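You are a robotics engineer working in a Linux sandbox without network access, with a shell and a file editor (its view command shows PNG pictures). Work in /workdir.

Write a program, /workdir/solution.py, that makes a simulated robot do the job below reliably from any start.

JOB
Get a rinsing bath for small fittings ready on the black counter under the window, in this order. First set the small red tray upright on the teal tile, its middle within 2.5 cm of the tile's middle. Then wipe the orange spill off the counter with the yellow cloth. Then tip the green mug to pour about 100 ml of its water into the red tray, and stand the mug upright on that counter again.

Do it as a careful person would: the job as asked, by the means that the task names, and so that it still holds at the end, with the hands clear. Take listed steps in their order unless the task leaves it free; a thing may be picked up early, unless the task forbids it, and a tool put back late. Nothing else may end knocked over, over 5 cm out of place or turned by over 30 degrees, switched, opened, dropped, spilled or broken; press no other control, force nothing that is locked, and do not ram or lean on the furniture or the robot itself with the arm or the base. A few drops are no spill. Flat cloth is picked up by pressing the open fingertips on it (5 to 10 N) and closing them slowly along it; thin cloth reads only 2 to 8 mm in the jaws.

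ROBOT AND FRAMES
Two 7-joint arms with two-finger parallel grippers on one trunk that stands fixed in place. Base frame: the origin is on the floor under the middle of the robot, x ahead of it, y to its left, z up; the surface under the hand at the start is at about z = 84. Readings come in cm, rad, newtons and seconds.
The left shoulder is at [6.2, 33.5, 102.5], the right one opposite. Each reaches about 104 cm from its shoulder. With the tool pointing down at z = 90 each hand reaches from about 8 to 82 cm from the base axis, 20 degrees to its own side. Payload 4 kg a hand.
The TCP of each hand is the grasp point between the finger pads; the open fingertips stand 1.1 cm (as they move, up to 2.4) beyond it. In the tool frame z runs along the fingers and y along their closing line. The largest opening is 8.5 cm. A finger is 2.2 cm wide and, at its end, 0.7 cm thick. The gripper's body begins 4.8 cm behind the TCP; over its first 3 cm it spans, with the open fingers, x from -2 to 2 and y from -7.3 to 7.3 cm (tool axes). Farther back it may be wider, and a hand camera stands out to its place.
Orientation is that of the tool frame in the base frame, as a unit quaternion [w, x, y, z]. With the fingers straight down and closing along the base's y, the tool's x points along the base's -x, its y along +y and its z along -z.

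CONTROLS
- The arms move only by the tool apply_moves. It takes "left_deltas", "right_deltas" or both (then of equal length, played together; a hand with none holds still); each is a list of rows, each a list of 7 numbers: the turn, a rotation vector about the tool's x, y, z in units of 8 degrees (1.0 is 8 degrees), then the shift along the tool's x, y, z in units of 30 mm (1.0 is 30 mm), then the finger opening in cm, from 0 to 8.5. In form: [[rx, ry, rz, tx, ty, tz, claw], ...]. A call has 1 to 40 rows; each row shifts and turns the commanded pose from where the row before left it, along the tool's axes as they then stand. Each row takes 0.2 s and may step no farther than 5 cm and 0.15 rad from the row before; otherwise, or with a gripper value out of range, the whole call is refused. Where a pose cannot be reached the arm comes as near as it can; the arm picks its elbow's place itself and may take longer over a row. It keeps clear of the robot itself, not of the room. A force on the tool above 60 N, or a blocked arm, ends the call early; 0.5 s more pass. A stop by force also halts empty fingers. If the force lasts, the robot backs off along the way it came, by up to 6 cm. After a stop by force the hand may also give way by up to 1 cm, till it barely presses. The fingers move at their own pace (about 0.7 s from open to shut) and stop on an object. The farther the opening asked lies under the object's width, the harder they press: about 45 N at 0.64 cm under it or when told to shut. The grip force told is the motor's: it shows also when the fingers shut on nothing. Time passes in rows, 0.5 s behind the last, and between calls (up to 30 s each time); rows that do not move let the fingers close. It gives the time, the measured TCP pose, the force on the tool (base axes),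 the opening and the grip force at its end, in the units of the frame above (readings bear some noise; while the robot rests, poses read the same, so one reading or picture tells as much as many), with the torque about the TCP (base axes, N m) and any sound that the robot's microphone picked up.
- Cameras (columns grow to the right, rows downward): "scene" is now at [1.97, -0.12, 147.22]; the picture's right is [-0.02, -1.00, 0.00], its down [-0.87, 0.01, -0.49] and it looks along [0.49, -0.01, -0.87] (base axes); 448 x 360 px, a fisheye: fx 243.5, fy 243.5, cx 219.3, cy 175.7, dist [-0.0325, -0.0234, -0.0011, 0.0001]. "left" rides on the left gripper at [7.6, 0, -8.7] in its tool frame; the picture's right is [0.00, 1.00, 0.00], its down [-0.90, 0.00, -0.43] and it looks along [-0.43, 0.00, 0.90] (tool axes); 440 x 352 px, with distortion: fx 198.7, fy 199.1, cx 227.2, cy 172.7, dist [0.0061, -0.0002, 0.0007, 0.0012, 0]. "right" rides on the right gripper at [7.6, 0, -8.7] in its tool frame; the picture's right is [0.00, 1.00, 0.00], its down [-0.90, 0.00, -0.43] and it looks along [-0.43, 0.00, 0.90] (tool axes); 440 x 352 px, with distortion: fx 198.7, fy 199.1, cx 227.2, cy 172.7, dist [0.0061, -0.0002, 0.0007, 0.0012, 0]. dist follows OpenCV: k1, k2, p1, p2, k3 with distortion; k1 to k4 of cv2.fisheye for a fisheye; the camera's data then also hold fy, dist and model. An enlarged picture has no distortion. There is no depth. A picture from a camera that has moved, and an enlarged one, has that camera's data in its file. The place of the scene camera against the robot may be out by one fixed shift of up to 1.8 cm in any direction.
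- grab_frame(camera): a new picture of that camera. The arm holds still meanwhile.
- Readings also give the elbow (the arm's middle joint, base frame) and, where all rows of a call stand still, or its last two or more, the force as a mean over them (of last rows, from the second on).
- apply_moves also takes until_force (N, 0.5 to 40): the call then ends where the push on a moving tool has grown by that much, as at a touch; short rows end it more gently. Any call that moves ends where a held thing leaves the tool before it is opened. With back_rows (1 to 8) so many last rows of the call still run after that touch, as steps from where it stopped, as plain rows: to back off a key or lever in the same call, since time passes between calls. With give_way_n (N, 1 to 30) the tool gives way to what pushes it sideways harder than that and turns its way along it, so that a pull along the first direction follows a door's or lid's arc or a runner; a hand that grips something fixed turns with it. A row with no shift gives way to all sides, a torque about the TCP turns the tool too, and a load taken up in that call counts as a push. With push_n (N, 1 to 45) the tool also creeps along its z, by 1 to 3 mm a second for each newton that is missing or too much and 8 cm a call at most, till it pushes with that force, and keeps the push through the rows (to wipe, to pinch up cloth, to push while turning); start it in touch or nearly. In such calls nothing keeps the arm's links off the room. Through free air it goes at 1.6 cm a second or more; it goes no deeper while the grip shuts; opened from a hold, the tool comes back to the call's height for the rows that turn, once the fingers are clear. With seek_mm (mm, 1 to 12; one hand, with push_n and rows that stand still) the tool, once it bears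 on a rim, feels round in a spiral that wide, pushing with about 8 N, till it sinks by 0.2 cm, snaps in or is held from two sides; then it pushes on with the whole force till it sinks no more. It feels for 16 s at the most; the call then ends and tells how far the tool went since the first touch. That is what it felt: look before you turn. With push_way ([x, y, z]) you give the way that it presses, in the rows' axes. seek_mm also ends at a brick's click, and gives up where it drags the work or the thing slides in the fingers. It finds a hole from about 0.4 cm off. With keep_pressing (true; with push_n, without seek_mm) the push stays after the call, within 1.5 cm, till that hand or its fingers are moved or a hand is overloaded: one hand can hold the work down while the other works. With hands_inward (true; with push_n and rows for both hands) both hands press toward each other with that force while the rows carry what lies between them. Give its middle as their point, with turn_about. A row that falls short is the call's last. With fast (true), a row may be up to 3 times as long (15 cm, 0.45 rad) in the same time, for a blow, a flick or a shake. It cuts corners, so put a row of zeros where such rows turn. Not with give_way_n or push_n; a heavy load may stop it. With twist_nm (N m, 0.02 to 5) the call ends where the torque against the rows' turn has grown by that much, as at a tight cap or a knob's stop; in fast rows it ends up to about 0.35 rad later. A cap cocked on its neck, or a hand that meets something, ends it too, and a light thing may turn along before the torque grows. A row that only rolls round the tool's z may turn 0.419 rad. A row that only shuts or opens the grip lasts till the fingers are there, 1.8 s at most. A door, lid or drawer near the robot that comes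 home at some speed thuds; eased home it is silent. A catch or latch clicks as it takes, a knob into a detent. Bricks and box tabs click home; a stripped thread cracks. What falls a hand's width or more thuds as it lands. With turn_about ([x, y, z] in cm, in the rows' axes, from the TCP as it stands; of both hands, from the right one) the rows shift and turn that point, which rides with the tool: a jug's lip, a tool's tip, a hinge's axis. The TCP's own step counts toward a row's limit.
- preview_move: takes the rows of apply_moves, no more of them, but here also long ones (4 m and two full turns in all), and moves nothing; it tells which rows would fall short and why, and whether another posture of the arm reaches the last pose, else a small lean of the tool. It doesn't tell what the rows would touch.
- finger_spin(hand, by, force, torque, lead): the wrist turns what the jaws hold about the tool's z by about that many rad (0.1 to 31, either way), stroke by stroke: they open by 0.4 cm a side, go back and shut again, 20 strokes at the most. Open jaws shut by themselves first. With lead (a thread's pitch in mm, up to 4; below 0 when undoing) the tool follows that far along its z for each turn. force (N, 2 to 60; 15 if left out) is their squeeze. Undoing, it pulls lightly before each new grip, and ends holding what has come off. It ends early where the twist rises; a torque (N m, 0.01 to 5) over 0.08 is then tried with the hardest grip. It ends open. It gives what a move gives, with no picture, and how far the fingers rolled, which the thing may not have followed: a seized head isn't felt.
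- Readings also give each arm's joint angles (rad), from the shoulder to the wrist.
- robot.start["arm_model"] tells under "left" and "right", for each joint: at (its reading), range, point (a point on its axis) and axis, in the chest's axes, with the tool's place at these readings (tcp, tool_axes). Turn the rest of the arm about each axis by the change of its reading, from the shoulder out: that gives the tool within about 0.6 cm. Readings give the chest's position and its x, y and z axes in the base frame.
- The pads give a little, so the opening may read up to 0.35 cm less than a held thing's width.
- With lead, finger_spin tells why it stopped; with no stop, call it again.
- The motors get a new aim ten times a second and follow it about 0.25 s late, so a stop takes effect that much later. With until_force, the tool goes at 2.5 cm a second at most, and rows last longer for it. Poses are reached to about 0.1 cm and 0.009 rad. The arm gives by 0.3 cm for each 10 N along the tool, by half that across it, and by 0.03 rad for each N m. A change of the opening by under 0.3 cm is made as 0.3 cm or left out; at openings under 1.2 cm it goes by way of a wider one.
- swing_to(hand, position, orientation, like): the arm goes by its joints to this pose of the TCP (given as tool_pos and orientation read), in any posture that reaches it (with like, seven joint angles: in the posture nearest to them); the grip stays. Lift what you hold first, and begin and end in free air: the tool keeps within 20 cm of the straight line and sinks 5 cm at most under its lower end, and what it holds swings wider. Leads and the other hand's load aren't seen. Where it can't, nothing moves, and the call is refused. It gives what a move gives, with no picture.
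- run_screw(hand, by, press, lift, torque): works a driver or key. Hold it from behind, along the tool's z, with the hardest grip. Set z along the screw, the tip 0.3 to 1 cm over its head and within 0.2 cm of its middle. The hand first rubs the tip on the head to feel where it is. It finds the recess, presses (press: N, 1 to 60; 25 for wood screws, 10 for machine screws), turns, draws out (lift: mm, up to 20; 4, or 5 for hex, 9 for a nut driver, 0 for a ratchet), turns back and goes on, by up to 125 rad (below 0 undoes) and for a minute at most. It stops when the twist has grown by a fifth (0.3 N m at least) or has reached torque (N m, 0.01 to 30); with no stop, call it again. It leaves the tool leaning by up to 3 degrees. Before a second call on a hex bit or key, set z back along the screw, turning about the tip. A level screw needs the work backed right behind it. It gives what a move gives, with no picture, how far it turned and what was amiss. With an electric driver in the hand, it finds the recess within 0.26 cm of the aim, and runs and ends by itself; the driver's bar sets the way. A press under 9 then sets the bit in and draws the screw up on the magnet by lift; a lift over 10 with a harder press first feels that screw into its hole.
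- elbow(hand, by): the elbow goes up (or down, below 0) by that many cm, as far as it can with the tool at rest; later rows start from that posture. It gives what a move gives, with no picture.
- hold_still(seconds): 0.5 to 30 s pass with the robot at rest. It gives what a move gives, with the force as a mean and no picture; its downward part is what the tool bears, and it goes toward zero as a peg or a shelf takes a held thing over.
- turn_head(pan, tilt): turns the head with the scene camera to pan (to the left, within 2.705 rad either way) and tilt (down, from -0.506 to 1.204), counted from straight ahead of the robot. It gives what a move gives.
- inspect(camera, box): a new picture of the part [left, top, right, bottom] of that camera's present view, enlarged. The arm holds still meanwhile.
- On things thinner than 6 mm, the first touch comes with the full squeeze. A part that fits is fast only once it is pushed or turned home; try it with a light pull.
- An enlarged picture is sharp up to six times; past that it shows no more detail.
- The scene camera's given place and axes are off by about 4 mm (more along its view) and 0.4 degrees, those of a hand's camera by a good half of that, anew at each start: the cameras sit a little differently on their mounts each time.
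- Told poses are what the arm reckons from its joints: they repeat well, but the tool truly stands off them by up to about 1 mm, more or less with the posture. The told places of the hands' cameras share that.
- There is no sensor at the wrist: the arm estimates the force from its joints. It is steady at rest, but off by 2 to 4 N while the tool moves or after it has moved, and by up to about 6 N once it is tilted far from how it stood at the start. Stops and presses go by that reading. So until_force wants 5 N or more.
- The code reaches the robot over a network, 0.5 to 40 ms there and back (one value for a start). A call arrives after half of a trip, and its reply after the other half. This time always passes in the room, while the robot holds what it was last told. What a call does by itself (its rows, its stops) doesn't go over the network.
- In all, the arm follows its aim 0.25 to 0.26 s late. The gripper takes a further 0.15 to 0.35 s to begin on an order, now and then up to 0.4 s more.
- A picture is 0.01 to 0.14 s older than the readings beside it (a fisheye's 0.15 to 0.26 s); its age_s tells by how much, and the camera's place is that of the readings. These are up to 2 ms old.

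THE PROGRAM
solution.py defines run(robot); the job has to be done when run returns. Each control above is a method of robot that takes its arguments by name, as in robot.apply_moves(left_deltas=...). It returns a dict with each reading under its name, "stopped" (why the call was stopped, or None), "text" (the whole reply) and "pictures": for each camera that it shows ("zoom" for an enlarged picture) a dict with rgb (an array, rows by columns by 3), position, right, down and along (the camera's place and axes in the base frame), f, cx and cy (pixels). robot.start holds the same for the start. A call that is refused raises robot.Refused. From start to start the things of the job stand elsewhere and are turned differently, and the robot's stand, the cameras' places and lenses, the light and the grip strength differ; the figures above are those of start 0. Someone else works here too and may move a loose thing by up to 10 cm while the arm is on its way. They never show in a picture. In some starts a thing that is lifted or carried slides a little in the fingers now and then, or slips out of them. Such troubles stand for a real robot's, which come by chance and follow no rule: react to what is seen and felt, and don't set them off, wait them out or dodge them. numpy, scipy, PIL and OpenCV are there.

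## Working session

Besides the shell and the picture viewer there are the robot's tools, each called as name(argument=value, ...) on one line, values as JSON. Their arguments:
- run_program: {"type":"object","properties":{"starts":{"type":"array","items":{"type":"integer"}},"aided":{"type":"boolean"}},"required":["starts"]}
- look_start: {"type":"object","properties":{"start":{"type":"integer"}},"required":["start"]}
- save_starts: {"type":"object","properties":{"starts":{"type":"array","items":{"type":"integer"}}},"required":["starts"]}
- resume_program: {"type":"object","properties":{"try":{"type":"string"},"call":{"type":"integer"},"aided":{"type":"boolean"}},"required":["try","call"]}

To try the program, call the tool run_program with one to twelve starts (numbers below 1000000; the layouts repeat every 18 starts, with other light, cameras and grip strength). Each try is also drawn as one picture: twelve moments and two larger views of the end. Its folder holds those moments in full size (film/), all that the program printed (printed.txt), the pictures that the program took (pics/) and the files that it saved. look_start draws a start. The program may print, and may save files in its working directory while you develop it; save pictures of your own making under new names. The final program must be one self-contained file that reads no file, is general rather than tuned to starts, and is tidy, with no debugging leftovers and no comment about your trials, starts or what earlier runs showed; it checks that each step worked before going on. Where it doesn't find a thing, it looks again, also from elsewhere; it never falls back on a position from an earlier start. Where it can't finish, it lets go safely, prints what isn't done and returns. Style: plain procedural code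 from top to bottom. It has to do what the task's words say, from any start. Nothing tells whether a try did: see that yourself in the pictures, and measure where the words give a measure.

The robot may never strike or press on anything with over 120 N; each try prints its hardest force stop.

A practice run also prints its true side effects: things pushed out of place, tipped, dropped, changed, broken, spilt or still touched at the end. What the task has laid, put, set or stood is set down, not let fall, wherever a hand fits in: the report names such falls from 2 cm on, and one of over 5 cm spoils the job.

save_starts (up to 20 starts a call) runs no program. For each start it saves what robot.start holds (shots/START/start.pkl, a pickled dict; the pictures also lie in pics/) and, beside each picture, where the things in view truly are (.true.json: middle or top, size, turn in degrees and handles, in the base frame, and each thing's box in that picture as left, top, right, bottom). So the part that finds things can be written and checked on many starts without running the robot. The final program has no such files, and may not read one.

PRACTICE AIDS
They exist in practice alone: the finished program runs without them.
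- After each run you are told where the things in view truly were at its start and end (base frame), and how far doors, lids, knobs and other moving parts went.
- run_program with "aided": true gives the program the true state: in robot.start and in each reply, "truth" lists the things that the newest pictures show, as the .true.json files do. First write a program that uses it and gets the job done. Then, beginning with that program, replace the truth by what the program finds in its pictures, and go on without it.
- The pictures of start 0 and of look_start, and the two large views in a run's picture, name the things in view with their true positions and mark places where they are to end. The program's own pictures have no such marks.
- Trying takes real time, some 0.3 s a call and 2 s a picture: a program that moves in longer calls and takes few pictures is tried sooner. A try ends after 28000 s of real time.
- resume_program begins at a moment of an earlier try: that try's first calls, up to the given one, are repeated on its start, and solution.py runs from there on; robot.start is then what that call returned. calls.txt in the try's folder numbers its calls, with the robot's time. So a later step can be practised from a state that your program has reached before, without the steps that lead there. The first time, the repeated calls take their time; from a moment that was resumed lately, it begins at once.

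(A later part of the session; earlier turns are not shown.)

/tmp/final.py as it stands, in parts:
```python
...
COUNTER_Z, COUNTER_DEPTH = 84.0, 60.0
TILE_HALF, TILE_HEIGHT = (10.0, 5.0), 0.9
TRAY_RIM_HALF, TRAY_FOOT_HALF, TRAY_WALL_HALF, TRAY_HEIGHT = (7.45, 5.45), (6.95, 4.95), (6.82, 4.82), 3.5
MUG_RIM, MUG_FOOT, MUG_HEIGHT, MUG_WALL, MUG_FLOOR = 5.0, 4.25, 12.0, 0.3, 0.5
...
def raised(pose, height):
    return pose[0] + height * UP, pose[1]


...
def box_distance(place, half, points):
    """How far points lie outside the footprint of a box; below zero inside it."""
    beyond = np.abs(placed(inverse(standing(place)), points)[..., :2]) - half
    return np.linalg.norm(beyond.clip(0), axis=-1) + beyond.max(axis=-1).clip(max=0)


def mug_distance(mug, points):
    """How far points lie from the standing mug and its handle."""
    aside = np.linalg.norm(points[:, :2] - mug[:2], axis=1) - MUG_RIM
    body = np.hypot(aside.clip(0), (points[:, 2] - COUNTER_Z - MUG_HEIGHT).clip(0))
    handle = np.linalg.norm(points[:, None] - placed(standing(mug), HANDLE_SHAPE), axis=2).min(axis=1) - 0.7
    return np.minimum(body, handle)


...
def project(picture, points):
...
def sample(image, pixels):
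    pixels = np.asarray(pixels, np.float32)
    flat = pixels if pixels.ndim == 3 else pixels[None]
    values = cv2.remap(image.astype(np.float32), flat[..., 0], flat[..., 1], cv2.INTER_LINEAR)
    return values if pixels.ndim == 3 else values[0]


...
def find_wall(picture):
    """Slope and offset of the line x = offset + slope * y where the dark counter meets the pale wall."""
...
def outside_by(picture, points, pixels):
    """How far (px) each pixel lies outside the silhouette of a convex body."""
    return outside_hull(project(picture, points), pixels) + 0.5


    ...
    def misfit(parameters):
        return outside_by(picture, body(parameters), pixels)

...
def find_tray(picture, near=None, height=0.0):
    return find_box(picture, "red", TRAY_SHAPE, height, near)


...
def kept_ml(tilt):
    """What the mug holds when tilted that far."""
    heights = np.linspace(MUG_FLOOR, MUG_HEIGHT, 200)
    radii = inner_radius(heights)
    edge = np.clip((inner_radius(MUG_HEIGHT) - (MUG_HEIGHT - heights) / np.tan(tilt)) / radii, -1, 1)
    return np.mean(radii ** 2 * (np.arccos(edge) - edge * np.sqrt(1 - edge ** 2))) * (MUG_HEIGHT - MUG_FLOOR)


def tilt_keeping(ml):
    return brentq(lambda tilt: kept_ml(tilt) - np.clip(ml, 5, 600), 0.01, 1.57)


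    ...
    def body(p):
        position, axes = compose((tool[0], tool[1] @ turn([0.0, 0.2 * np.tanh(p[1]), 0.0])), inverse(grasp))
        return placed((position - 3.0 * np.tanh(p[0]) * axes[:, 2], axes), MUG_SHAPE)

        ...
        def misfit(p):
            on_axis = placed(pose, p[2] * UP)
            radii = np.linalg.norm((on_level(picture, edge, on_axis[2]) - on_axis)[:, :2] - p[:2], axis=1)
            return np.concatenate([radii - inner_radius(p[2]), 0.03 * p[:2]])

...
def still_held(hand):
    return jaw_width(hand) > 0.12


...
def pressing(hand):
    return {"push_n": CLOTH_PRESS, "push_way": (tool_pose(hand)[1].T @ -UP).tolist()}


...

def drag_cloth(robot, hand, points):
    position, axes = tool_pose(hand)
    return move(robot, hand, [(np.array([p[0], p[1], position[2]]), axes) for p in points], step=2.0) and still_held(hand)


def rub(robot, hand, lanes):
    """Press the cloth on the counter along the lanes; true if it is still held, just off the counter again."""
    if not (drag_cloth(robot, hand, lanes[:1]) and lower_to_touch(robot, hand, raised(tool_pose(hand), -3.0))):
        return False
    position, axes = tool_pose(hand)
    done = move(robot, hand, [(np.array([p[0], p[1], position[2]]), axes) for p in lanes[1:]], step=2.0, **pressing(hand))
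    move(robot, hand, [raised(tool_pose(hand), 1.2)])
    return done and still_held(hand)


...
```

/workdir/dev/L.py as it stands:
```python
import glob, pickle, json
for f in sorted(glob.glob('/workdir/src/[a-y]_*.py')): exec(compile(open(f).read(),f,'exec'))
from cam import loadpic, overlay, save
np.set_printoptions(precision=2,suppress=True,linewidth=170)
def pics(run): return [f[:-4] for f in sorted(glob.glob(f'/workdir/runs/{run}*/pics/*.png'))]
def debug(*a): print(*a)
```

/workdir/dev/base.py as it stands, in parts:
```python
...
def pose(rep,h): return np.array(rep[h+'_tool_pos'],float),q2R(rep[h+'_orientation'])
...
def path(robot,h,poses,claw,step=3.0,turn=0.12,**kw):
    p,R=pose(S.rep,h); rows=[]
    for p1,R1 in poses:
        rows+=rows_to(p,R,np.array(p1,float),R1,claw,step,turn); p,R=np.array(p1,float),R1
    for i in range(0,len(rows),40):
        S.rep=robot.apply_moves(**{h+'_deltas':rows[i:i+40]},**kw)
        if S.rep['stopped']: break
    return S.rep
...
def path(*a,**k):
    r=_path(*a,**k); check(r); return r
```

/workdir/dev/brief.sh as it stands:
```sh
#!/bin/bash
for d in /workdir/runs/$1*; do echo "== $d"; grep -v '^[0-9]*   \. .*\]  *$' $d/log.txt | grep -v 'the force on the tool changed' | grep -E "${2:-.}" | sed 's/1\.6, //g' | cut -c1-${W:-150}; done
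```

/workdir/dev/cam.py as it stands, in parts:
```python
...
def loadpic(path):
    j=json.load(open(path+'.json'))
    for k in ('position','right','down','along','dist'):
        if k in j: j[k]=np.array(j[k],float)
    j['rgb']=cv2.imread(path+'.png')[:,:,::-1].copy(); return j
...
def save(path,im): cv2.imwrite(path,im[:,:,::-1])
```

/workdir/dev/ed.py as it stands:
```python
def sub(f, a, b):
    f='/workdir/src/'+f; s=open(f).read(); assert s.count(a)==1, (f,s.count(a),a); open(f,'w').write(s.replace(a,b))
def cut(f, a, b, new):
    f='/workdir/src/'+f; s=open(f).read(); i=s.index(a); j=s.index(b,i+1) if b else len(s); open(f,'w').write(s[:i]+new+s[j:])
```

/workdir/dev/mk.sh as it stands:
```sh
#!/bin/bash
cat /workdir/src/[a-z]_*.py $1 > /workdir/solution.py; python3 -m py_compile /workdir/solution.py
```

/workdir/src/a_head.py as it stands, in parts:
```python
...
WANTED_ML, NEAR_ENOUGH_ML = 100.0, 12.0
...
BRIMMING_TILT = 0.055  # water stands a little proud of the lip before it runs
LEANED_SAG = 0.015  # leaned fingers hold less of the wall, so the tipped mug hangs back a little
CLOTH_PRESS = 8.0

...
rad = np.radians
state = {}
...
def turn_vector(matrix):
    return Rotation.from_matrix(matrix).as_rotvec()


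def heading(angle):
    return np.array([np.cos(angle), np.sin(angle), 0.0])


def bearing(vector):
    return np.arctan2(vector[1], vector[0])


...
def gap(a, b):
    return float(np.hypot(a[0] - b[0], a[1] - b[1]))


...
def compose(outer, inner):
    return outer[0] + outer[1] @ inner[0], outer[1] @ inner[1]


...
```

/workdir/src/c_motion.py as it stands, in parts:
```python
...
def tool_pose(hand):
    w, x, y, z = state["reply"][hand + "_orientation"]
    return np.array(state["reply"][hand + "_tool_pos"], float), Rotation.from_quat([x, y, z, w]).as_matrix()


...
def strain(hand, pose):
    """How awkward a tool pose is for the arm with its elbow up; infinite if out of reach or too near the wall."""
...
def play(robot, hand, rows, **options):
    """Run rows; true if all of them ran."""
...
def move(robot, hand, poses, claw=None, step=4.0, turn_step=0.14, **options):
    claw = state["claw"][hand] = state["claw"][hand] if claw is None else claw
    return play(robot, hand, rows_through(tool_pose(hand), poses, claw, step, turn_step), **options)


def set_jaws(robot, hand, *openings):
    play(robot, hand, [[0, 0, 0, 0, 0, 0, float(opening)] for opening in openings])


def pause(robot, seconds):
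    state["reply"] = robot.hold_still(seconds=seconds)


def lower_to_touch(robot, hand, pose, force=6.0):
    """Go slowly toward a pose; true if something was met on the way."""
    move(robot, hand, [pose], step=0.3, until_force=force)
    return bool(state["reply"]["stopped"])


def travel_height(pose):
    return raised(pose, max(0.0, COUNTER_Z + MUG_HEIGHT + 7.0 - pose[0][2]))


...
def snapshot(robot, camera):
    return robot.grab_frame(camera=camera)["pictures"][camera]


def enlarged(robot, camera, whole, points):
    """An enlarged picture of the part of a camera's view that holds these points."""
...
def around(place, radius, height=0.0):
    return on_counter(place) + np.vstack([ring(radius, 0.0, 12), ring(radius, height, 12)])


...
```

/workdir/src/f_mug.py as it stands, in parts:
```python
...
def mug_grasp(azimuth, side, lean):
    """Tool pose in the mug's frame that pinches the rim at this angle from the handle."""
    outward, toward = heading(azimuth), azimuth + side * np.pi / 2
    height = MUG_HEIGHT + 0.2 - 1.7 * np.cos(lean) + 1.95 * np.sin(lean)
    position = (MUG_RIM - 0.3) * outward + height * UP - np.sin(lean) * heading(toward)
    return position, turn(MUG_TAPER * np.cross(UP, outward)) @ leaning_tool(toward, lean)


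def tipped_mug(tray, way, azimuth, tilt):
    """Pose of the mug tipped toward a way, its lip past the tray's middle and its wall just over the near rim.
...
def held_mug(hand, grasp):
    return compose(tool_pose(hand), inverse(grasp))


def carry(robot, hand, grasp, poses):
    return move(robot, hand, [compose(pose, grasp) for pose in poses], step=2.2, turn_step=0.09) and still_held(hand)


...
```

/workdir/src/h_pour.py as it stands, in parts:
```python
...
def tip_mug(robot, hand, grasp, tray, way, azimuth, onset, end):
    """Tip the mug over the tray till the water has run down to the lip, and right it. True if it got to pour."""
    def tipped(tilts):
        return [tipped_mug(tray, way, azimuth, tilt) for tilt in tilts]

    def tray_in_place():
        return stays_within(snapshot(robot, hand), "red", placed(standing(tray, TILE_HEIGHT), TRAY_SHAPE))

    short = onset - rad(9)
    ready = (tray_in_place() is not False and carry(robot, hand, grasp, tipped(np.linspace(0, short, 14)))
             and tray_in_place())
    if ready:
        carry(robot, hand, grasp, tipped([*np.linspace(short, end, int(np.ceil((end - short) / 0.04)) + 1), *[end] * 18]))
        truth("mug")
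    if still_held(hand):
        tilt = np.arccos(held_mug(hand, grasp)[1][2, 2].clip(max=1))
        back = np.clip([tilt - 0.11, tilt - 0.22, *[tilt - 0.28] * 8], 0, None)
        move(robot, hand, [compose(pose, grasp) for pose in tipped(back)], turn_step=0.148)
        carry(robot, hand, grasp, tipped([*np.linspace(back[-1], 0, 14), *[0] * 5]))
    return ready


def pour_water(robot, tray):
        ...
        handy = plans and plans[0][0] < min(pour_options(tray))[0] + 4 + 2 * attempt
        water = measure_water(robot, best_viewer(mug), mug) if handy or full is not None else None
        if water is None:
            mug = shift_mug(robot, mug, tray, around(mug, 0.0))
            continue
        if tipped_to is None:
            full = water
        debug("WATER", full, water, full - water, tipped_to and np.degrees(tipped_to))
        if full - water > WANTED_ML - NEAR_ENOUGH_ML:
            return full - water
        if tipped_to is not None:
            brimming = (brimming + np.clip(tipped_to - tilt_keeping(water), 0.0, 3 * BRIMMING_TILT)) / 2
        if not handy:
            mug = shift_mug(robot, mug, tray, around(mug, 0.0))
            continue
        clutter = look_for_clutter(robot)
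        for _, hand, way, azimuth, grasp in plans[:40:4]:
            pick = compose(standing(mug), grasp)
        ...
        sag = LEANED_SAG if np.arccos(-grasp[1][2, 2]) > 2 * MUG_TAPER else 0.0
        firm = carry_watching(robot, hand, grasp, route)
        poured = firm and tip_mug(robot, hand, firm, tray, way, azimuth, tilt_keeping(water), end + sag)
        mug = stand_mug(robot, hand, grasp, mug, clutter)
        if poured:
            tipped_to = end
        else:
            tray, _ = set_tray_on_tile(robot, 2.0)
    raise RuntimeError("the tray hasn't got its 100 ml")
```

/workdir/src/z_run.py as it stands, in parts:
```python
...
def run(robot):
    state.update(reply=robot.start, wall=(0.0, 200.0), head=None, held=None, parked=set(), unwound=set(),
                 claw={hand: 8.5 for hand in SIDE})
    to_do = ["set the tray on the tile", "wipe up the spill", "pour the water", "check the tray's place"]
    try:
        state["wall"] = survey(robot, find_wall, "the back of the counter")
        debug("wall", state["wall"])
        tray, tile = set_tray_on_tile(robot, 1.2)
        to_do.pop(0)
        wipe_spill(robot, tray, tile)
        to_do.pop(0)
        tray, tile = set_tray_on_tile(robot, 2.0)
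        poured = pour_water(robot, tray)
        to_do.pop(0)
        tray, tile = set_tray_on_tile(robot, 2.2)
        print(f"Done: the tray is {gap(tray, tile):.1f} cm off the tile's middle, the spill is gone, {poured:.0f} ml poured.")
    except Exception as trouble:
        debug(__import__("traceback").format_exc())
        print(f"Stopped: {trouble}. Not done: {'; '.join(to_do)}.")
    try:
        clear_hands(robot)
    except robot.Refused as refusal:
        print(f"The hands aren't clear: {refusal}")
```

View /workdir/viz/t.png

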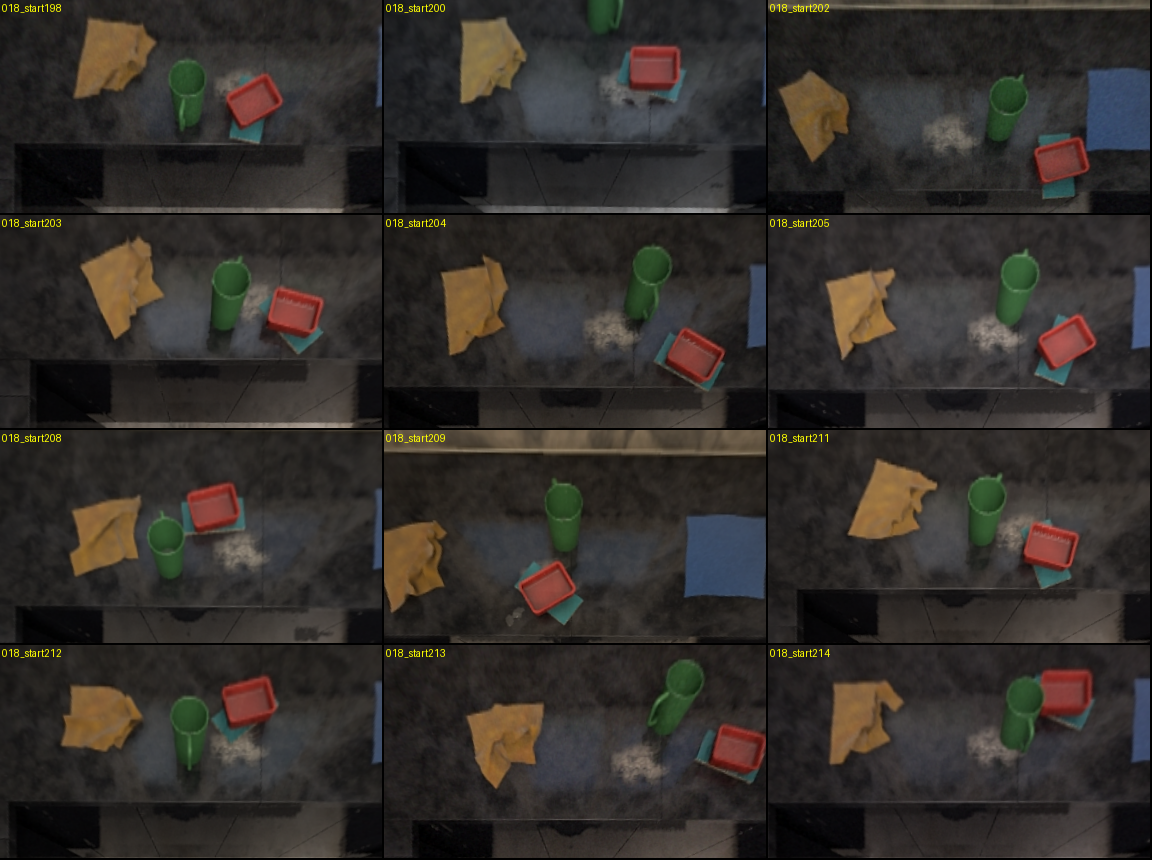

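```bash
cd /workdir/dev; python3 - <<'E'
exec(open('L.py').read())
from PIL import Image, ImageDraw
def lastn(run,cam,idx):
    fs=sorted(glob.glob(f'/workdir/runs/{run}/pics/*{cam}.png')); return [fs[i] for i in idx]
fs=[f for f in sorted(glob.glob('/workdir/runs/018_start209/pics/*.png')) if 'scene' not in f and 'zoom' not in f]
sel=[fs[i] for i in (-7,-6,-5,-1)]
g=[f for f in sorted(glob.glob('/workdir/runs/017_start119/pics/*.png')) if 'scene' not in f and 'zoom' not in f]
sel+=[g[-6],g[-1]]
W=Image.new('RGB',(440*3,352*2))
for k,f in enumerate(sel):
    im=Image.open(f).convert('RGB'); ImageDraw.Draw(im).text((3,3),f[14:],fill=(255,255,0)); W.paste(im,(440*(k%3),352*(k//3)))
W.save('/workdir/viz/t.png')
E
```

```text
(no output)
```

View /workdir/viz/t.png

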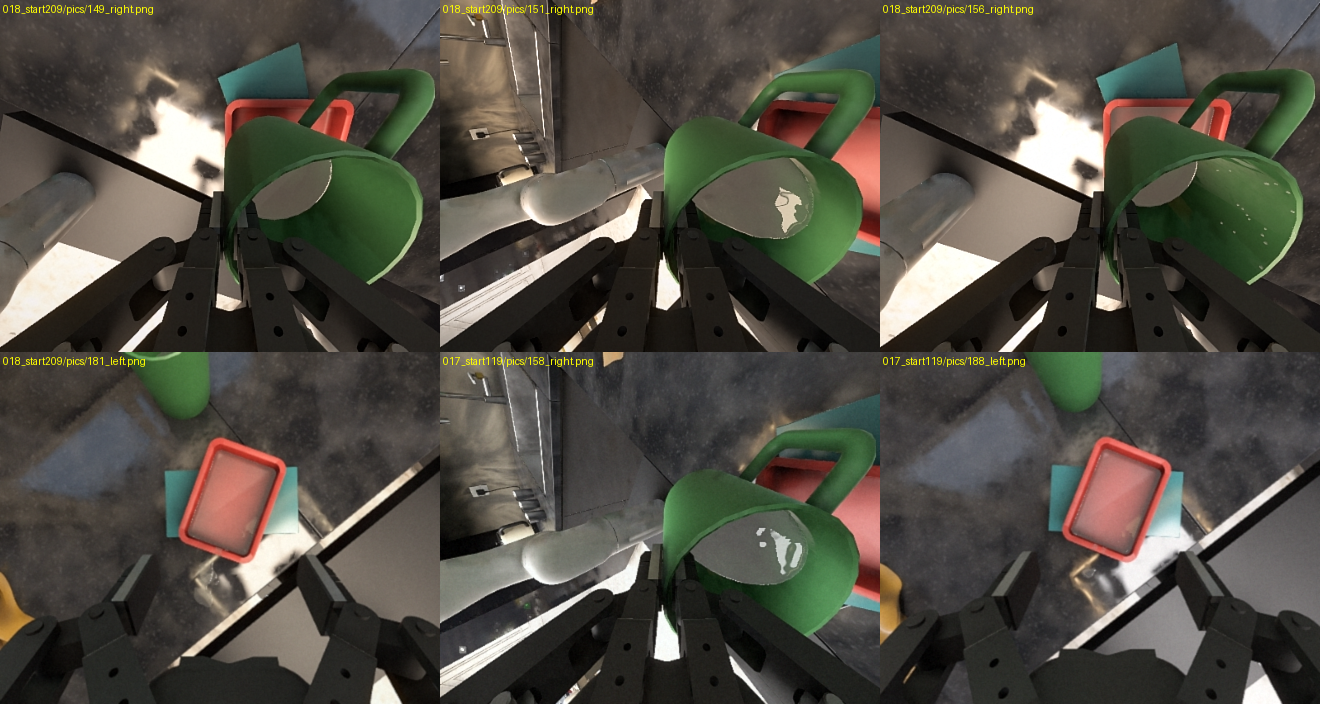

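```bash
cd /workdir/dev; cat > drips.py <<'E'
# before/after difference round the tray, from head pictures with the same aim
import sys
exec(open('/workdir/dev/L.py').read())
from PIL import Image, ImageDraw
def debug(*a): pass
state['wall']=(0,75)
tiles=[]
for d in sorted(sum([glob.glob(f'/workdir/runs/{r}*') for r in sys.argv[1:]],[])):
    al=sorted(glob.glob(d+'/pics/*.png')); zs=[f for f in al if f.endswith('zoom.png')]
    a=loadpic([f for f in al if f.endswith('scene.png')][-1][:-4])
    b=loadpic([f for f in al if f.endswith('scene.png') and f<zs[-1]][-1][:-4])
    state['wall']=find_wall(a); t=find_tray(a,None,0.9)
    o=np.arange(-20,20,0.25)
    g=np.stack([t[0]-o[:,None]+0*o[None],t[1]-o[None]+0*o[:,None],np.full((len(o),)*2,84.)],-1)
    A,B=[sample(cv2.GaussianBlur(p['rgb'],(0,0),0.7),project(p,g)) for p in (a,b)]
    im=Image.fromarray(np.clip(0.6*A+5*np.clip(A-B*np.median(A)/np.median(B)-2,0,None),0,255).astype(np.uint8)); ImageDraw.Draw(im).text((2,2),d[18:],fill=(255,255,0)); tiles.append(im)
w,h=tiles[0].size; n=8 if len(tiles)>12 else 6; W=Image.new('RGB',((w+2)*n,(h+2)*((len(tiles)+n-1)//n)))
for k,im in enumerate(tiles): W.paste(im,((w+2)*(k%n),(h+2)*(k//n)))
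W.save('/workdir/viz/t.png')
E
python3 drips.py 017 018
```

```text
(no output)
```

View /workdir/viz/t.png

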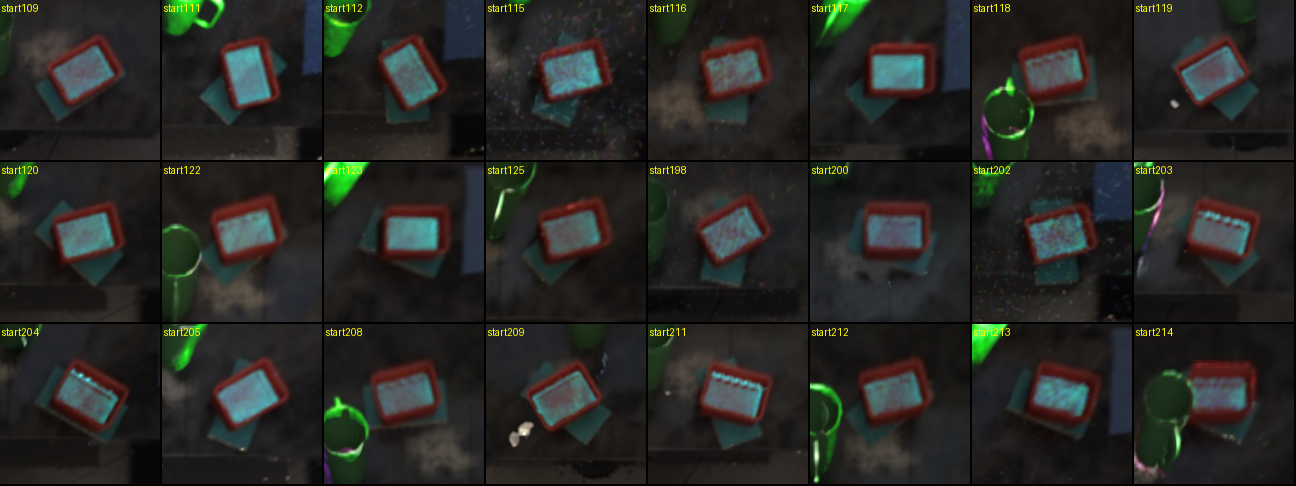

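```bash
cd /workdir/dev; cat > pourtime.py <<'E'
import sys
exec(open('/workdir/dev/L.py').read())
for d in sorted(sum([glob.glob(f'/workdir/runs/{r}*') for r in sys.argv[1:]],[])):
    calls=[l.split() for l in open(d+'/calls.txt') if l[0].isdigit()]
    fs=iter(f for f in sorted(glob.glob(d+'/pics/*.png')) if not f.split('/')[-1].startswith('000'))
    for i,c in enumerate(calls):
        if c[3] in('grab_frame','inspect'):
            f=next(fs)
            if f.endswith(('left.png','right.png')):
                p=loadpic(f[:-4])
                if abs(p['right'][2])>0.6:
                    T=[float(x[1]) for x in calls[i-2:i+4]]
                    way=np.degrees(bearing(p['right']*-np.sign(p['right'][2])))
                    print(d[14:],'call',c[0],'short %.0f way %.0f'%(np.degrees(np.arcsin(abs(p['right'][2])))+3.6,way),'lean %.0f'%np.degrees(np.arcsin((-0.9*p['down']-0.43*p['along'])[2])),np.round(np.diff(T),1), open(d+'/printed.txt').read().split()[-3])
E
python3 pourtime.py 017 018
```

```text
017_start109 call 131 short 50 way 120 lean -0 [3.4 0.  6.4 2.5 4.3] 107
017_start111 call 114 short 49 way 18 lean 18 [3.5 0.  6.3 2.6 4.3] 97
017_start112 call 142 short 48 way 30 lean 14 [3.5 0.  7.1 2.5 4.3] 110
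017_start115 call 133 short 48 way 103 lean 19 [3.6 0.  6.3 2.5 4.4] 94
017_start116 call 144 short 53 way 104 lean 7 [3.3 0.  6.5 2.6 4.3] 98
017_start117 call 116 short 51 way -91 lean 18 [3.4 0.  6.4 2.6 4.3] 97
017_start118 call 133 short 49 way -77 lean 7 [3.5 0.  7.1 2.5 4.3] 104
017_start119 call 138 short 48 way -60 lean 0 [3.6 0.  6.4 2.6 4.3] 108
017_start120 call 168 short 51 way 107 lean -0 [3.4 0.  6.3 2.6 4.3] 101
017_start122 call 136 short 52 way 104 lean 7 [3.3 0.1 6.4 2.5 4.3] 110
017_start123 call 183 short 49 way 91 lean 14 [3.3 0.  6.4 2.5 4.3] 97
017_start125 call 144 short 51 way 104 lean -0 [3.3 0.  6.3 2.5 4.4] 101
018_start198 call 134 short 51 way 118 lean 0 [3.3 0.1 6.3 2.6 4.3] 107
018_start200 call 141 short 52 way 90 lean 17 [4.1 0.  6.4 2.5 4.3] 98
018_start202 call 138 short 53 way 104 lean 7 [3.4 0.  7.  2.5 4.3] 95
018_start203 call 144 short 51 way -105 lean 0 [3.3 0.  6.3 2.6 4.3] 98
018_start204 call 143 short 49 way -119 lean 0 [3.4 0.  6.4 2.5 4.3] 100
018_start205 call 135 short 48 way 118 lean -0 [3.4 0.  6.4 2.5 4.4] 104
018_start208 call 177 short 53 way -75 lean 7 [3.3 0.  6.4 2.5 4.3] 97
018_start209 call 131 short 48 way -59 lean -0 [3.3 0.  6.4 2.5 4.3] 104
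018_start211 call 133 short 49 way -104 lean -0 [3.4 0.  6.3 2.5 4.4] 104
018_start212 call 140 short 49 way 104 lean 7 [3.4 0.  6.3 2.5 4.4] 109
018_start213 call 120 short 51 way 76 lean 13 [3.4 0.  6.3 2.5 4.4] 97
018_start214 call 134 short 50 way 91 lean 7 [3.4 0.  6.3 2.5 4.4] 102
```

```bash
cd /workdir; cat > dev/x_drip.py <<'E'


def run(robot):
    state.update(reply=robot.start, wall=(0.0, 86.0), head=None, held=None, parked=set(), unwound=set(), claw={"left": 8.5, "right": 0.0})
    hand = "right"; tray = np.array([37.45, 7.3, rad(-59)]); way = tray[2]; azimuth = rad(120)
    grasp = min((mug_grasp(azimuth, s, 0.0) for s in (1, -1)), key=lambda g: np.linalg.norm(turn_vector(held_mug(hand, g)[1].T @ tipped_mug(tray, way, azimuth, 0.85)[1])))
    short = np.arccos(held_mug(hand, grasp)[1][2, 2]); full = kept_ml(short + rad(9)); end = tilt_keeping(full - 100) + BRIMMING_TILT
    print("short", np.degrees(short), "full", full, "end", np.degrees(end), held_mug(hand, grasp)[0] - tipped_mug(tray, way, azimuth, short)[0])
    tipped = lambda ts: [tipped_mug(tray, way, azimuth, t) for t in ts]
    whole = snapshot(robot, "scene")
    def look():
        enlarged(robot, "scene", whole, around(tray[:2] - 6 * heading(way)[:2], 15.0, 8.0))
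        print(state["reply"]["clock"], [{k: v for k, v in o.items() if k not in ("box", "size", "handles")} for o in state["reply"].get("truth", []) if o["name"] in ("mug",)])
    carry(robot, hand, grasp, tipped(np.linspace(short, end, int(np.ceil((end - short) / 0.04)) + 1))); look()
    for _ in range(3):
        pause(robot, 1.1); look()
    back = [end - 0.11, end - 0.22, *[end - 0.28] * 8]
    move(robot, hand, [compose(pose, grasp) for pose in tipped(back)], turn_step=0.148); look()
    carry(robot, hand, grasp, tipped([*np.linspace(back[-1], 0, 14), *[0] * 5])); look()
E
dev/mk.sh dev/x_drip.py
```

```text
(no output)
```

resume_program(try="018_start209", call=131, aided=true)

```text
start 209: the program ran to its end; ended at 185 s after 13 calls; force stops 0; side effects: mug is still touched; picture: runs/019_start209/film.png
truly, at the start (base frame, cm): tag tray middle [74.8, -35.7, 85.7], turned -90.0 degrees; wall tile middle [37.5, 7.2, 84.4], turned -128.0 degrees; polishing cloth middle [50.1, 49.9, 84.1], its own corners [[36.8, 63.5, 84.1], [36.4, 37.5, 84.1], [62.7, 36.7, 84.1], [63.1, 62.8, 84.1]], 100% lying open; mug middle [57.6, 2.6, 90.0], turned -162.0 degrees; window counter top [53.0, 0.0, 84.0], turned -90.0 degrees; counter cloth middle [50.1, -50.1, 84.1], its own corners [[36.8, -36.5, 84.1], [36.4, -62.5, 84.1], [62.7, -63.3, 84.1], [63.0, -37.2, 84.1]], 100% lying open
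truly, at the end (base frame, cm): tag tray middle [37.4, 7.3, 86.6], turned -60.0 degrees; wall tile middle [37.5, 7.2, 84.4], turned -128.0 degrees; polishing cloth middle [47.6, 50.1, 84.5], its own corners [[31.1, 57.4, 84.6], [39.9, 40.8, 84.1], [57.2, 40.0, 84.1], [56.6, 63.6, 84.1]], 74% lying open; mug middle [37.8, 10.2, 97.8], turned -178.0 degrees; window counter top [53.0, 0.0, 84.0], turned -90.0 degrees
truly, parts that move: third window base cupboard door turns from 0 (shut) to 92 (open) degrees: 0 at the start, 0 to 0 on the way, 0 at the end
short 48.28340604529992 full 244.65505835384664 end 69.05843407812044 [-0.0943068  -0.29684805 -0.00215269]
173.7 [{'name': 'mug', 'centre': [36.3, 12.8, 93.9], 'yaw': -160.0, 'tilt': 69, 'foot_top_z': [84.4, 103.3]}]
175.3 [{'name': 'mug', 'centre': [36.3, 12.8, 93.9], 'yaw': -160.0, 'tilt': 69, 'foot_top_z': [84.4, 103.3]}]
176.9 [{'name': 'mug', 'centre': [36.3, 12.8, 93.8], 'yaw': -160.0, 'tilt': 69, 'foot_top_z': [84.4, 103.3]}]
178.6 [{'name': 'mug', 'centre': [36.3, 12.8, 93.8], 'yaw': -160.0, 'tilt': 69, 'foot_top_z': [84.4, 103.3]}]
181.1 [{'name': 'mug', 'centre': [36.2, 13.0, 95.2], 'yaw': -167.0, 'tilt': 53, 'foot_top_z': [85.4, 105.1]}]
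185.4 [{'name': 'mug', 'centre': [37.8, 10.2, 97.8], 'yaw': -178.0, 'tilt': 0, 'foot_top_z': [91.7, 103.8]}]
```

```bash
cd /workdir; cp dev/final_v1.py solution.py; python3 - <<'E'
import glob
from PIL import Image, ImageDraw
fs=sorted(glob.glob('/workdir/runs/019_start209/pics/*zoom.png'))[-6:]
W=Image.new('RGB',(400*3,340*2))
for k,f in enumerate(fs):
    im=Image.open(f).convert('RGB'); im.thumbnail((400,340)); im=im.point(lambda v:min(255,int(v*1.5))); W.paste(im,(400*(k%3),340*(k//3)))
W.save('/workdir/viz/t.png')
E
```

```text
(no output)
```

View /workdir/viz/t.png

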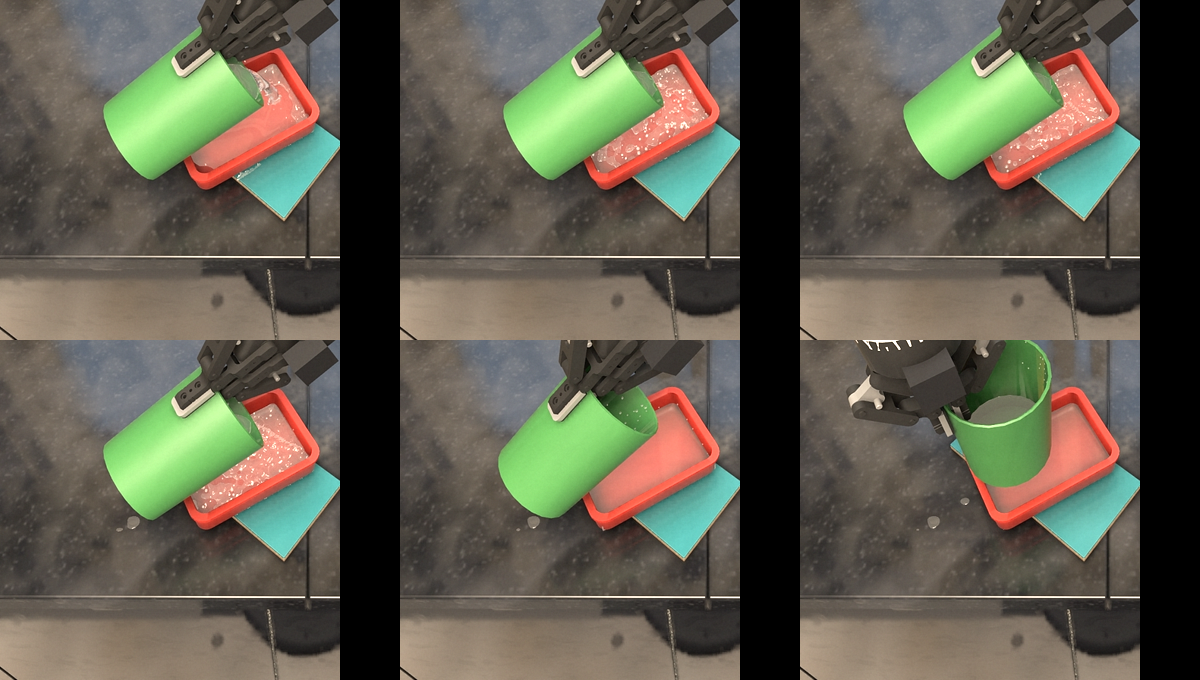

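```bash
cd /workdir; python3 - <<'E'
exec(open('/workdir/dev/L.py').read().replace('from cam','import sys; sys.path.insert(0,"/workdir/dev")\nfrom cam'))
from PIL import Image, ImageDraw
def debug(*a): pass
state['wall']=(0,96.5)
fs=[f for f in sorted(glob.glob('/workdir/runs/018_start208/pics/*.png')) if f.endswith(('left.png','right.png')) and '/000' not in f]
sel=[]
for f in fs[:16]:
    p=loadpic(f[:-4]); t=find_tray(p,np.array([63.4,-8.5,-1.3]),0.9)
    print(f[-14:],None if t is None else (t[:2],round(np.degrees(t[2]))))
print(sorted(glob.glob('/workdir/runs/018_start208/film/*')))
E
W=150 dev/brief.sh 016_start46 '^(9|10|11)[0-9] ' | head; grep -n "^\(7\|8\|9\)[0-9] " runs/016_start46/log.txt | grep left | cut -c1-110 | tail -8
```

```text
/013_right.png None
/017_right.png None
/023_right.png None
/039_right.png (array([63.6 , -8.07]), -75)
/040_right.png (array([63.61, -8.07]), -75)
s/048_left.png (array([63.68, -8.43]), -74)
s/055_left.png (array([63.6 , -9.55]), -74)
s/059_left.png (array([61.24, -8.21]), 76)
s/082_left.png None
s/085_left.png (array([ 64.89, -10.55]), -63)
/094_right.png (array([64.73, -9.97]), -64)
/095_right.png (array([64.73, -9.97]), -65)
/101_right.png (array([ 64.63, -10.07]), -64)
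/116_right.png (array([63.67, -8.02]), -75)
/117_right.png (array([63.66, -8.01]), -75)
s/123_left.png (array([63.73, -9.61]), -73)
['/workdir/runs/018_start208/film/00_0s.png', '/workdir/runs/018_start208/film/01_19s.png', '/workdir/runs/018_start208/film/02_38s.png', '/workdir/runs/018_start208/film/03_53s.png', '/workdir/runs/018_start208/film/04_68s.png', '/workdir/runs/018_start208/film/05_99s.png', '/workdir/runs/018_start208/film/06_122s.png', '/workdir/runs/018_start208/film/07_143s.png', '/workdir/runs/018_start208/film/08_166s.png', '/workdir/runs/018_start208/film/09_206s.png', '/workdir/runs/018_start208/film/10_269s.png', '/workdir/runs/018_start208/film/11_278s.png']
== /workdir/runs/016_start46
41:75   . left [55.18, 26.3, 103.8] F [0.5, 1.9, -0.4] w 8.51 0.10 q [-0.1, 0.2, -0.3, 1.8, 0.1, 0.7, -0.1]  
43:75 wipe plan left [ 3.7 -7.9  0. ] [ 0.85 -0.52  0.  ] [ 0. -0. -1.]
44:78   . left [64.33, 17.12, 87.45] F [0.9, 2.0, -0.5] w 8.51 0.00 q [0.1, 0.9, -0.3, 1.1, 0.3, 1.2, 0.1]  
45:81   . left [64.4, 17.07, 85.25] F [0.4, 1.9, 1.2] w 8.51 0.10 q [0.1, 0.9, -0.3, 1.1, 0.3, 1.1, 0.1] STOP 
46:89   . left [64.48, 17.04, 86.57] F [0.9, 0.8, 7.7] w 0.28 38.70 q [0.1, 0.9, -0.3, 1.1, 0.3, 1.2, 0.1]  
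47:90   . left [64.35, 17.13, 87.18] F [0.9, 2.0, 0.7] w 0.23 38.70 q [0.1, 0.9, -0.3, 1.1, 0.3, 1.2, 0.1]  
48:92   . left [48.27, 7.58, 87.24] F [2.6, 1.9, -2.2] w 0.23 38.70 q [0.3, 0.6, -0.3, 1.6, 0.2, 0.9, -0.2]  
49:94   . left [48.3, 7.45, 86.68] F [1.0, 1.3, 1.3] w 0.23 39.20 q [0.3, 0.7, -0.3, 1.6, 0.2, 0.9, -0.2] STOP
```

```bash
cd /workdir && python3 - <<'E'
import sys; sys.path.insert(0,'/workdir/dev')
from ed import *
sub('h_pour.py','''        carry(robot, hand, grasp, tipped([*np.linspace(short, end, int(np.ceil((end - short) / 0.04)) + 1), *[end] * 18]))
''','''        tilts = np.linspace(short, end, int(np.ceil((end - short) / 0.04)) + 1)
        carry(robot, hand, grasp, tipped([*tilts, *[end] * POURING_ROWS]))
''')
sub('a_head.py','''CLOTH_PRESS = 8.0''','''POURING_ROWS = 14  # the stream is cut off before it thins to a trickle that would run down the outside
CLOTH_PRESS = 8.0''')
sub('h_pour.py','''        if full - water > WANTED_ML - NEAR_ENOUGH_ML:
''','''        if full - water > WANTED_ML + 2 * NEAR_ENOUGH_ML:
            raise RuntimeError(f"{full - water:.0f} ml have left the mug, which is too much")
        if full - water > WANTED_ML - NEAR_ENOUGH_ML:
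''')
sub('h_pour.py','''"the tray hasn't got its 100 ml"''','''"can't make sure that the tray has got its water"''')
sub('z_run.py','"pour the water"','"pour about 100 ml"')
sub('z_run.py','''        print(f"Done: the tray is {gap(tray, tile):.1f} cm off the tile's middle, the spill is gone, {poured:.0f} ml poured.")''',
'''        print(f"Done: tray {gap(tray, tile):.1f} cm off the tile's middle, spill wiped, {poured:.0f} ml poured.")''')
E
python3 dev/final.py; awk 'length>120{print FILENAME": "FNR": "$0}' src/[a-h]*.py | grep -v debug
```

```text
unused top-level: ['run']
undefined in play {'options'}
undefined in move {'options'}
undefined in set_jaws {'openings'}
1333 lines; longest 126
src/b_vision.py: 136:     """Fit body(parameters) to a mask's outline. Gives the parameters and the share of the silhouette that is borne out."""
src/b_vision.py: 154:     matched = pixels[np.abs(outside_by(picture, body(best), pixels)) < 2.5 * fine] - project(picture, body(best)).mean(axis=0)
src/c_motion.py: 141:         route = [travel_height(pose), pose] if pose[0][2] < COUNTER_Z + MUG_HEIGHT + 5 < tool_pose(hand)[0][2] else [pose]
src/d_tray.py: 53:         if not still_held(hand) or lower_to_touch(robot, hand, (np.array([*position[:2], gripped_at[0][2] - 1.6]), axes)):
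src/d_tray.py: 71:     """Choices of hand, grasp and final yaw, best first, such that the tray ends lengthwise to an easy way of pouring."""
src/f_mug.py: 114:     """Lift the upright mug a little and carry it on in stages. Gives the grasp as it is then, or None if it is loose."""
src/g_wipe.py: 12:             points += [axes @ [along, y, COUNTER_Z] for y in np.linspace(near.min() - 1.2, near.max() + 1.2, 8)[::(-1) ** n]]
src/g_wipe.py: 25:     """Choices of hand, pinching point and tool axes, best first, with which hand and cloth keep clear of other things."""
src/g_wipe.py: 33:         brushing = (np.mean(box_distance(tray, TRAY_RIM_HALF, swept) < 1.0) + np.mean(mug_distance(mug, swept) < 1.0) / 3
src/g_wipe.py: 44:             total = cost + pinch_cost + max(strain(hand, pinching), strain(hand, raised(pinching, 6.0))) + max(0, 5 - room)
src/g_wipe.py: 60:         play(robot, hand, [[0] * 6 + [float(opening)] for opening in [*np.linspace(8.2, 0, 16), 0, 0, 0]], **pressing(hand))
src/g_wipe.py: 70:     return move(robot, hand, [(np.array([p[0], p[1], position[2]]), axes) for p in points], step=2.0) and still_held(hand)
src/g_wipe.py: 78:     done = move(robot, hand, [(np.array([p[0], p[1], position[2]]), axes) for p in lanes[1:]], step=2.0, **pressing(hand))
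src/g_wipe.py: 92:     """What is left of the spill, or None. A stain stays put as the camera moves, unlike a lamp mirrored in the counter."""
```

```bash
cd /workdir && python3 - <<'E'
import sys; sys.path.insert(0,'/workdir/dev')
from ed import *
sub('b_vision.py','''Gives the parameters and the share of the silhouette that is borne out.''','''Gives the parameters and the share of the silhouette that fits.''')
sub('b_vision.py','''    matched = pixels[np.abs(outside_by(picture, body(best), pixels)) < 2.5 * fine] - project(picture, body(best)).mean(axis=0)
''','''    matched = pixels[np.abs(misfit(best)) < 2.5 * fine] - project(picture, body(best)).mean(axis=0)
''')
sub('c_motion.py','''        route = [travel_height(pose), pose] if pose[0][2] < COUNTER_Z + MUG_HEIGHT + 5 < tool_pose(hand)[0][2] else [pose]
''','''        descending = pose[0][2] < COUNTER_Z + MUG_HEIGHT + 5 < tool_pose(hand)[0][2]
        route = [travel_height(pose), pose] if descending else [pose]
''')
sub('d_tray.py','''        if not still_held(hand) or lower_to_touch(robot, hand, (np.array([*position[:2], gripped_at[0][2] - 1.6]), axes)):
''','''        position[2] = gripped_at[0][2] - 1.6
        if not still_held(hand) or lower_to_touch(robot, hand, (position, axes)):
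''')
sub('d_tray.py','best first, such that the tray ends lengthwise to an easy way of pouring.','best first, that leave the tray lengthwise to an easy way of pouring.')
sub('f_mug.py','Gives the grasp as it is then, or None if it is loose.','Gives the grasp as it is then, or None if loose.')
sub('g_wipe.py','''            points += [axes @ [along, y, COUNTER_Z] for y in np.linspace(near.min() - 1.2, near.max() + 1.2, 8)[::(-1) ** n]]
''','''            lane = np.linspace(near.min() - 1.2, near.max() + 1.2, 8)[::(-1) ** n]
            points += [axes @ [along, y, COUNTER_Z] for y in lane]
''')
sub('g_wipe.py','best first, with which hand and cloth keep clear of other things.','best first, that keep hand and cloth clear of other things.')
sub('g_wipe.py','''        brushing = (np.mean(box_distance(tray, TRAY_RIM_HALF, swept) < 1.0) + np.mean(mug_distance(mug, swept) < 1.0) / 3
                    + np.mean(box_distance(tile, TILE_HALF, swept) < 0.0) / 3)
''','''        brushing = (np.mean(box_distance(tray, TRAY_RIM_HALF, swept) < 1.0)
                    + np.mean(mug_distance(mug, swept) < 1.0) / 3
                    + np.mean(box_distance(tile, TILE_HALF, swept) < 0.0) / 3)
''')
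sub('g_wipe.py','''            total = cost + pinch_cost + max(strain(hand, pinching), strain(hand, raised(pinching, 6.0))) + max(0, 5 - room)
''','''            reach = max(strain(hand, pinching), strain(hand, raised(pinching, 6.0)))
            total = cost + pinch_cost + reach + max(0, 5 - room)
''')
sub('g_wipe.py','''        play(robot, hand, [[0] * 6 + [float(opening)] for opening in [*np.linspace(8.2, 0, 16), 0, 0, 0]], **pressing(hand))
''','''        set_jaws(robot, hand, *np.linspace(8.2, 0, 16), 0, 0, 0, **pressing(hand))
''')
sub('c_motion.py','''def set_jaws(robot, hand, *openings):
    play(robot, hand, [[0, 0, 0, 0, 0, 0, float(opening)] for opening in openings])''','''def set_jaws(robot, hand, *openings, **options):
    play(robot, hand, [[0, 0, 0, 0, 0, 0, float(opening)] for opening in openings], **options)''')
sub('g_wipe.py','''def drag_cloth(robot, hand, points):
    position, axes = tool_pose(hand)
    return move(robot, hand, [(np.array([p[0], p[1], position[2]]), axes) for p in points], step=2.0) and still_held(hand)
''','''def drag_cloth(robot, hand, points, **options):
    position, axes = tool_pose(hand)
    poses = [(np.array([point[0], point[1], position[2]]), axes) for point in points]
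    return move(robot, hand, poses, step=2.0, **options) and still_held(hand)
''')
sub('g_wipe.py','''    """Press the cloth on the counter along the lanes; true if it is still held, just off the counter again."""
    if not (drag_cloth(robot, hand, lanes[:1]) and lower_to_touch(robot, hand, raised(tool_pose(hand), -3.0))):
        return False
    position, axes = tool_pose(hand)
    done = move(robot, hand, [(np.array([p[0], p[1], position[2]]), axes) for p in lanes[1:]], step=2.0, **pressing(hand))
    move(robot, hand, [raised(tool_pose(hand), 1.2)])
    return done and still_held(hand)
''','''    """Press the cloth on the counter along the lanes, and lift the fingers just off it again."""
    if drag_cloth(robot, hand, lanes[:1]) and lower_to_touch(robot, hand, raised(tool_pose(hand), -3.0)):
        drag_cloth(robot, hand, lanes[1:], **pressing(hand))
        move(robot, hand, [raised(tool_pose(hand), 1.2)])
''')
sub('g_wipe.py','A stain stays put as the camera moves, unlike a lamp mirrored in the counter.',"A stain stays put as the camera moves, unlike a lamp's mirror image.")
E
python3 dev/final.py; cp solution.py dev/final_v2.py; diff dev/final_v1.py solution.py | grep -c '^[<>]'
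```

```text
unused top-level: ['run']
undefined in play {'options'}
undefined in move {'options'}
undefined in set_jaws {'options', 'openings'}
undefined in drag_cloth {'options'}
1336 lines; longest 120
61
```

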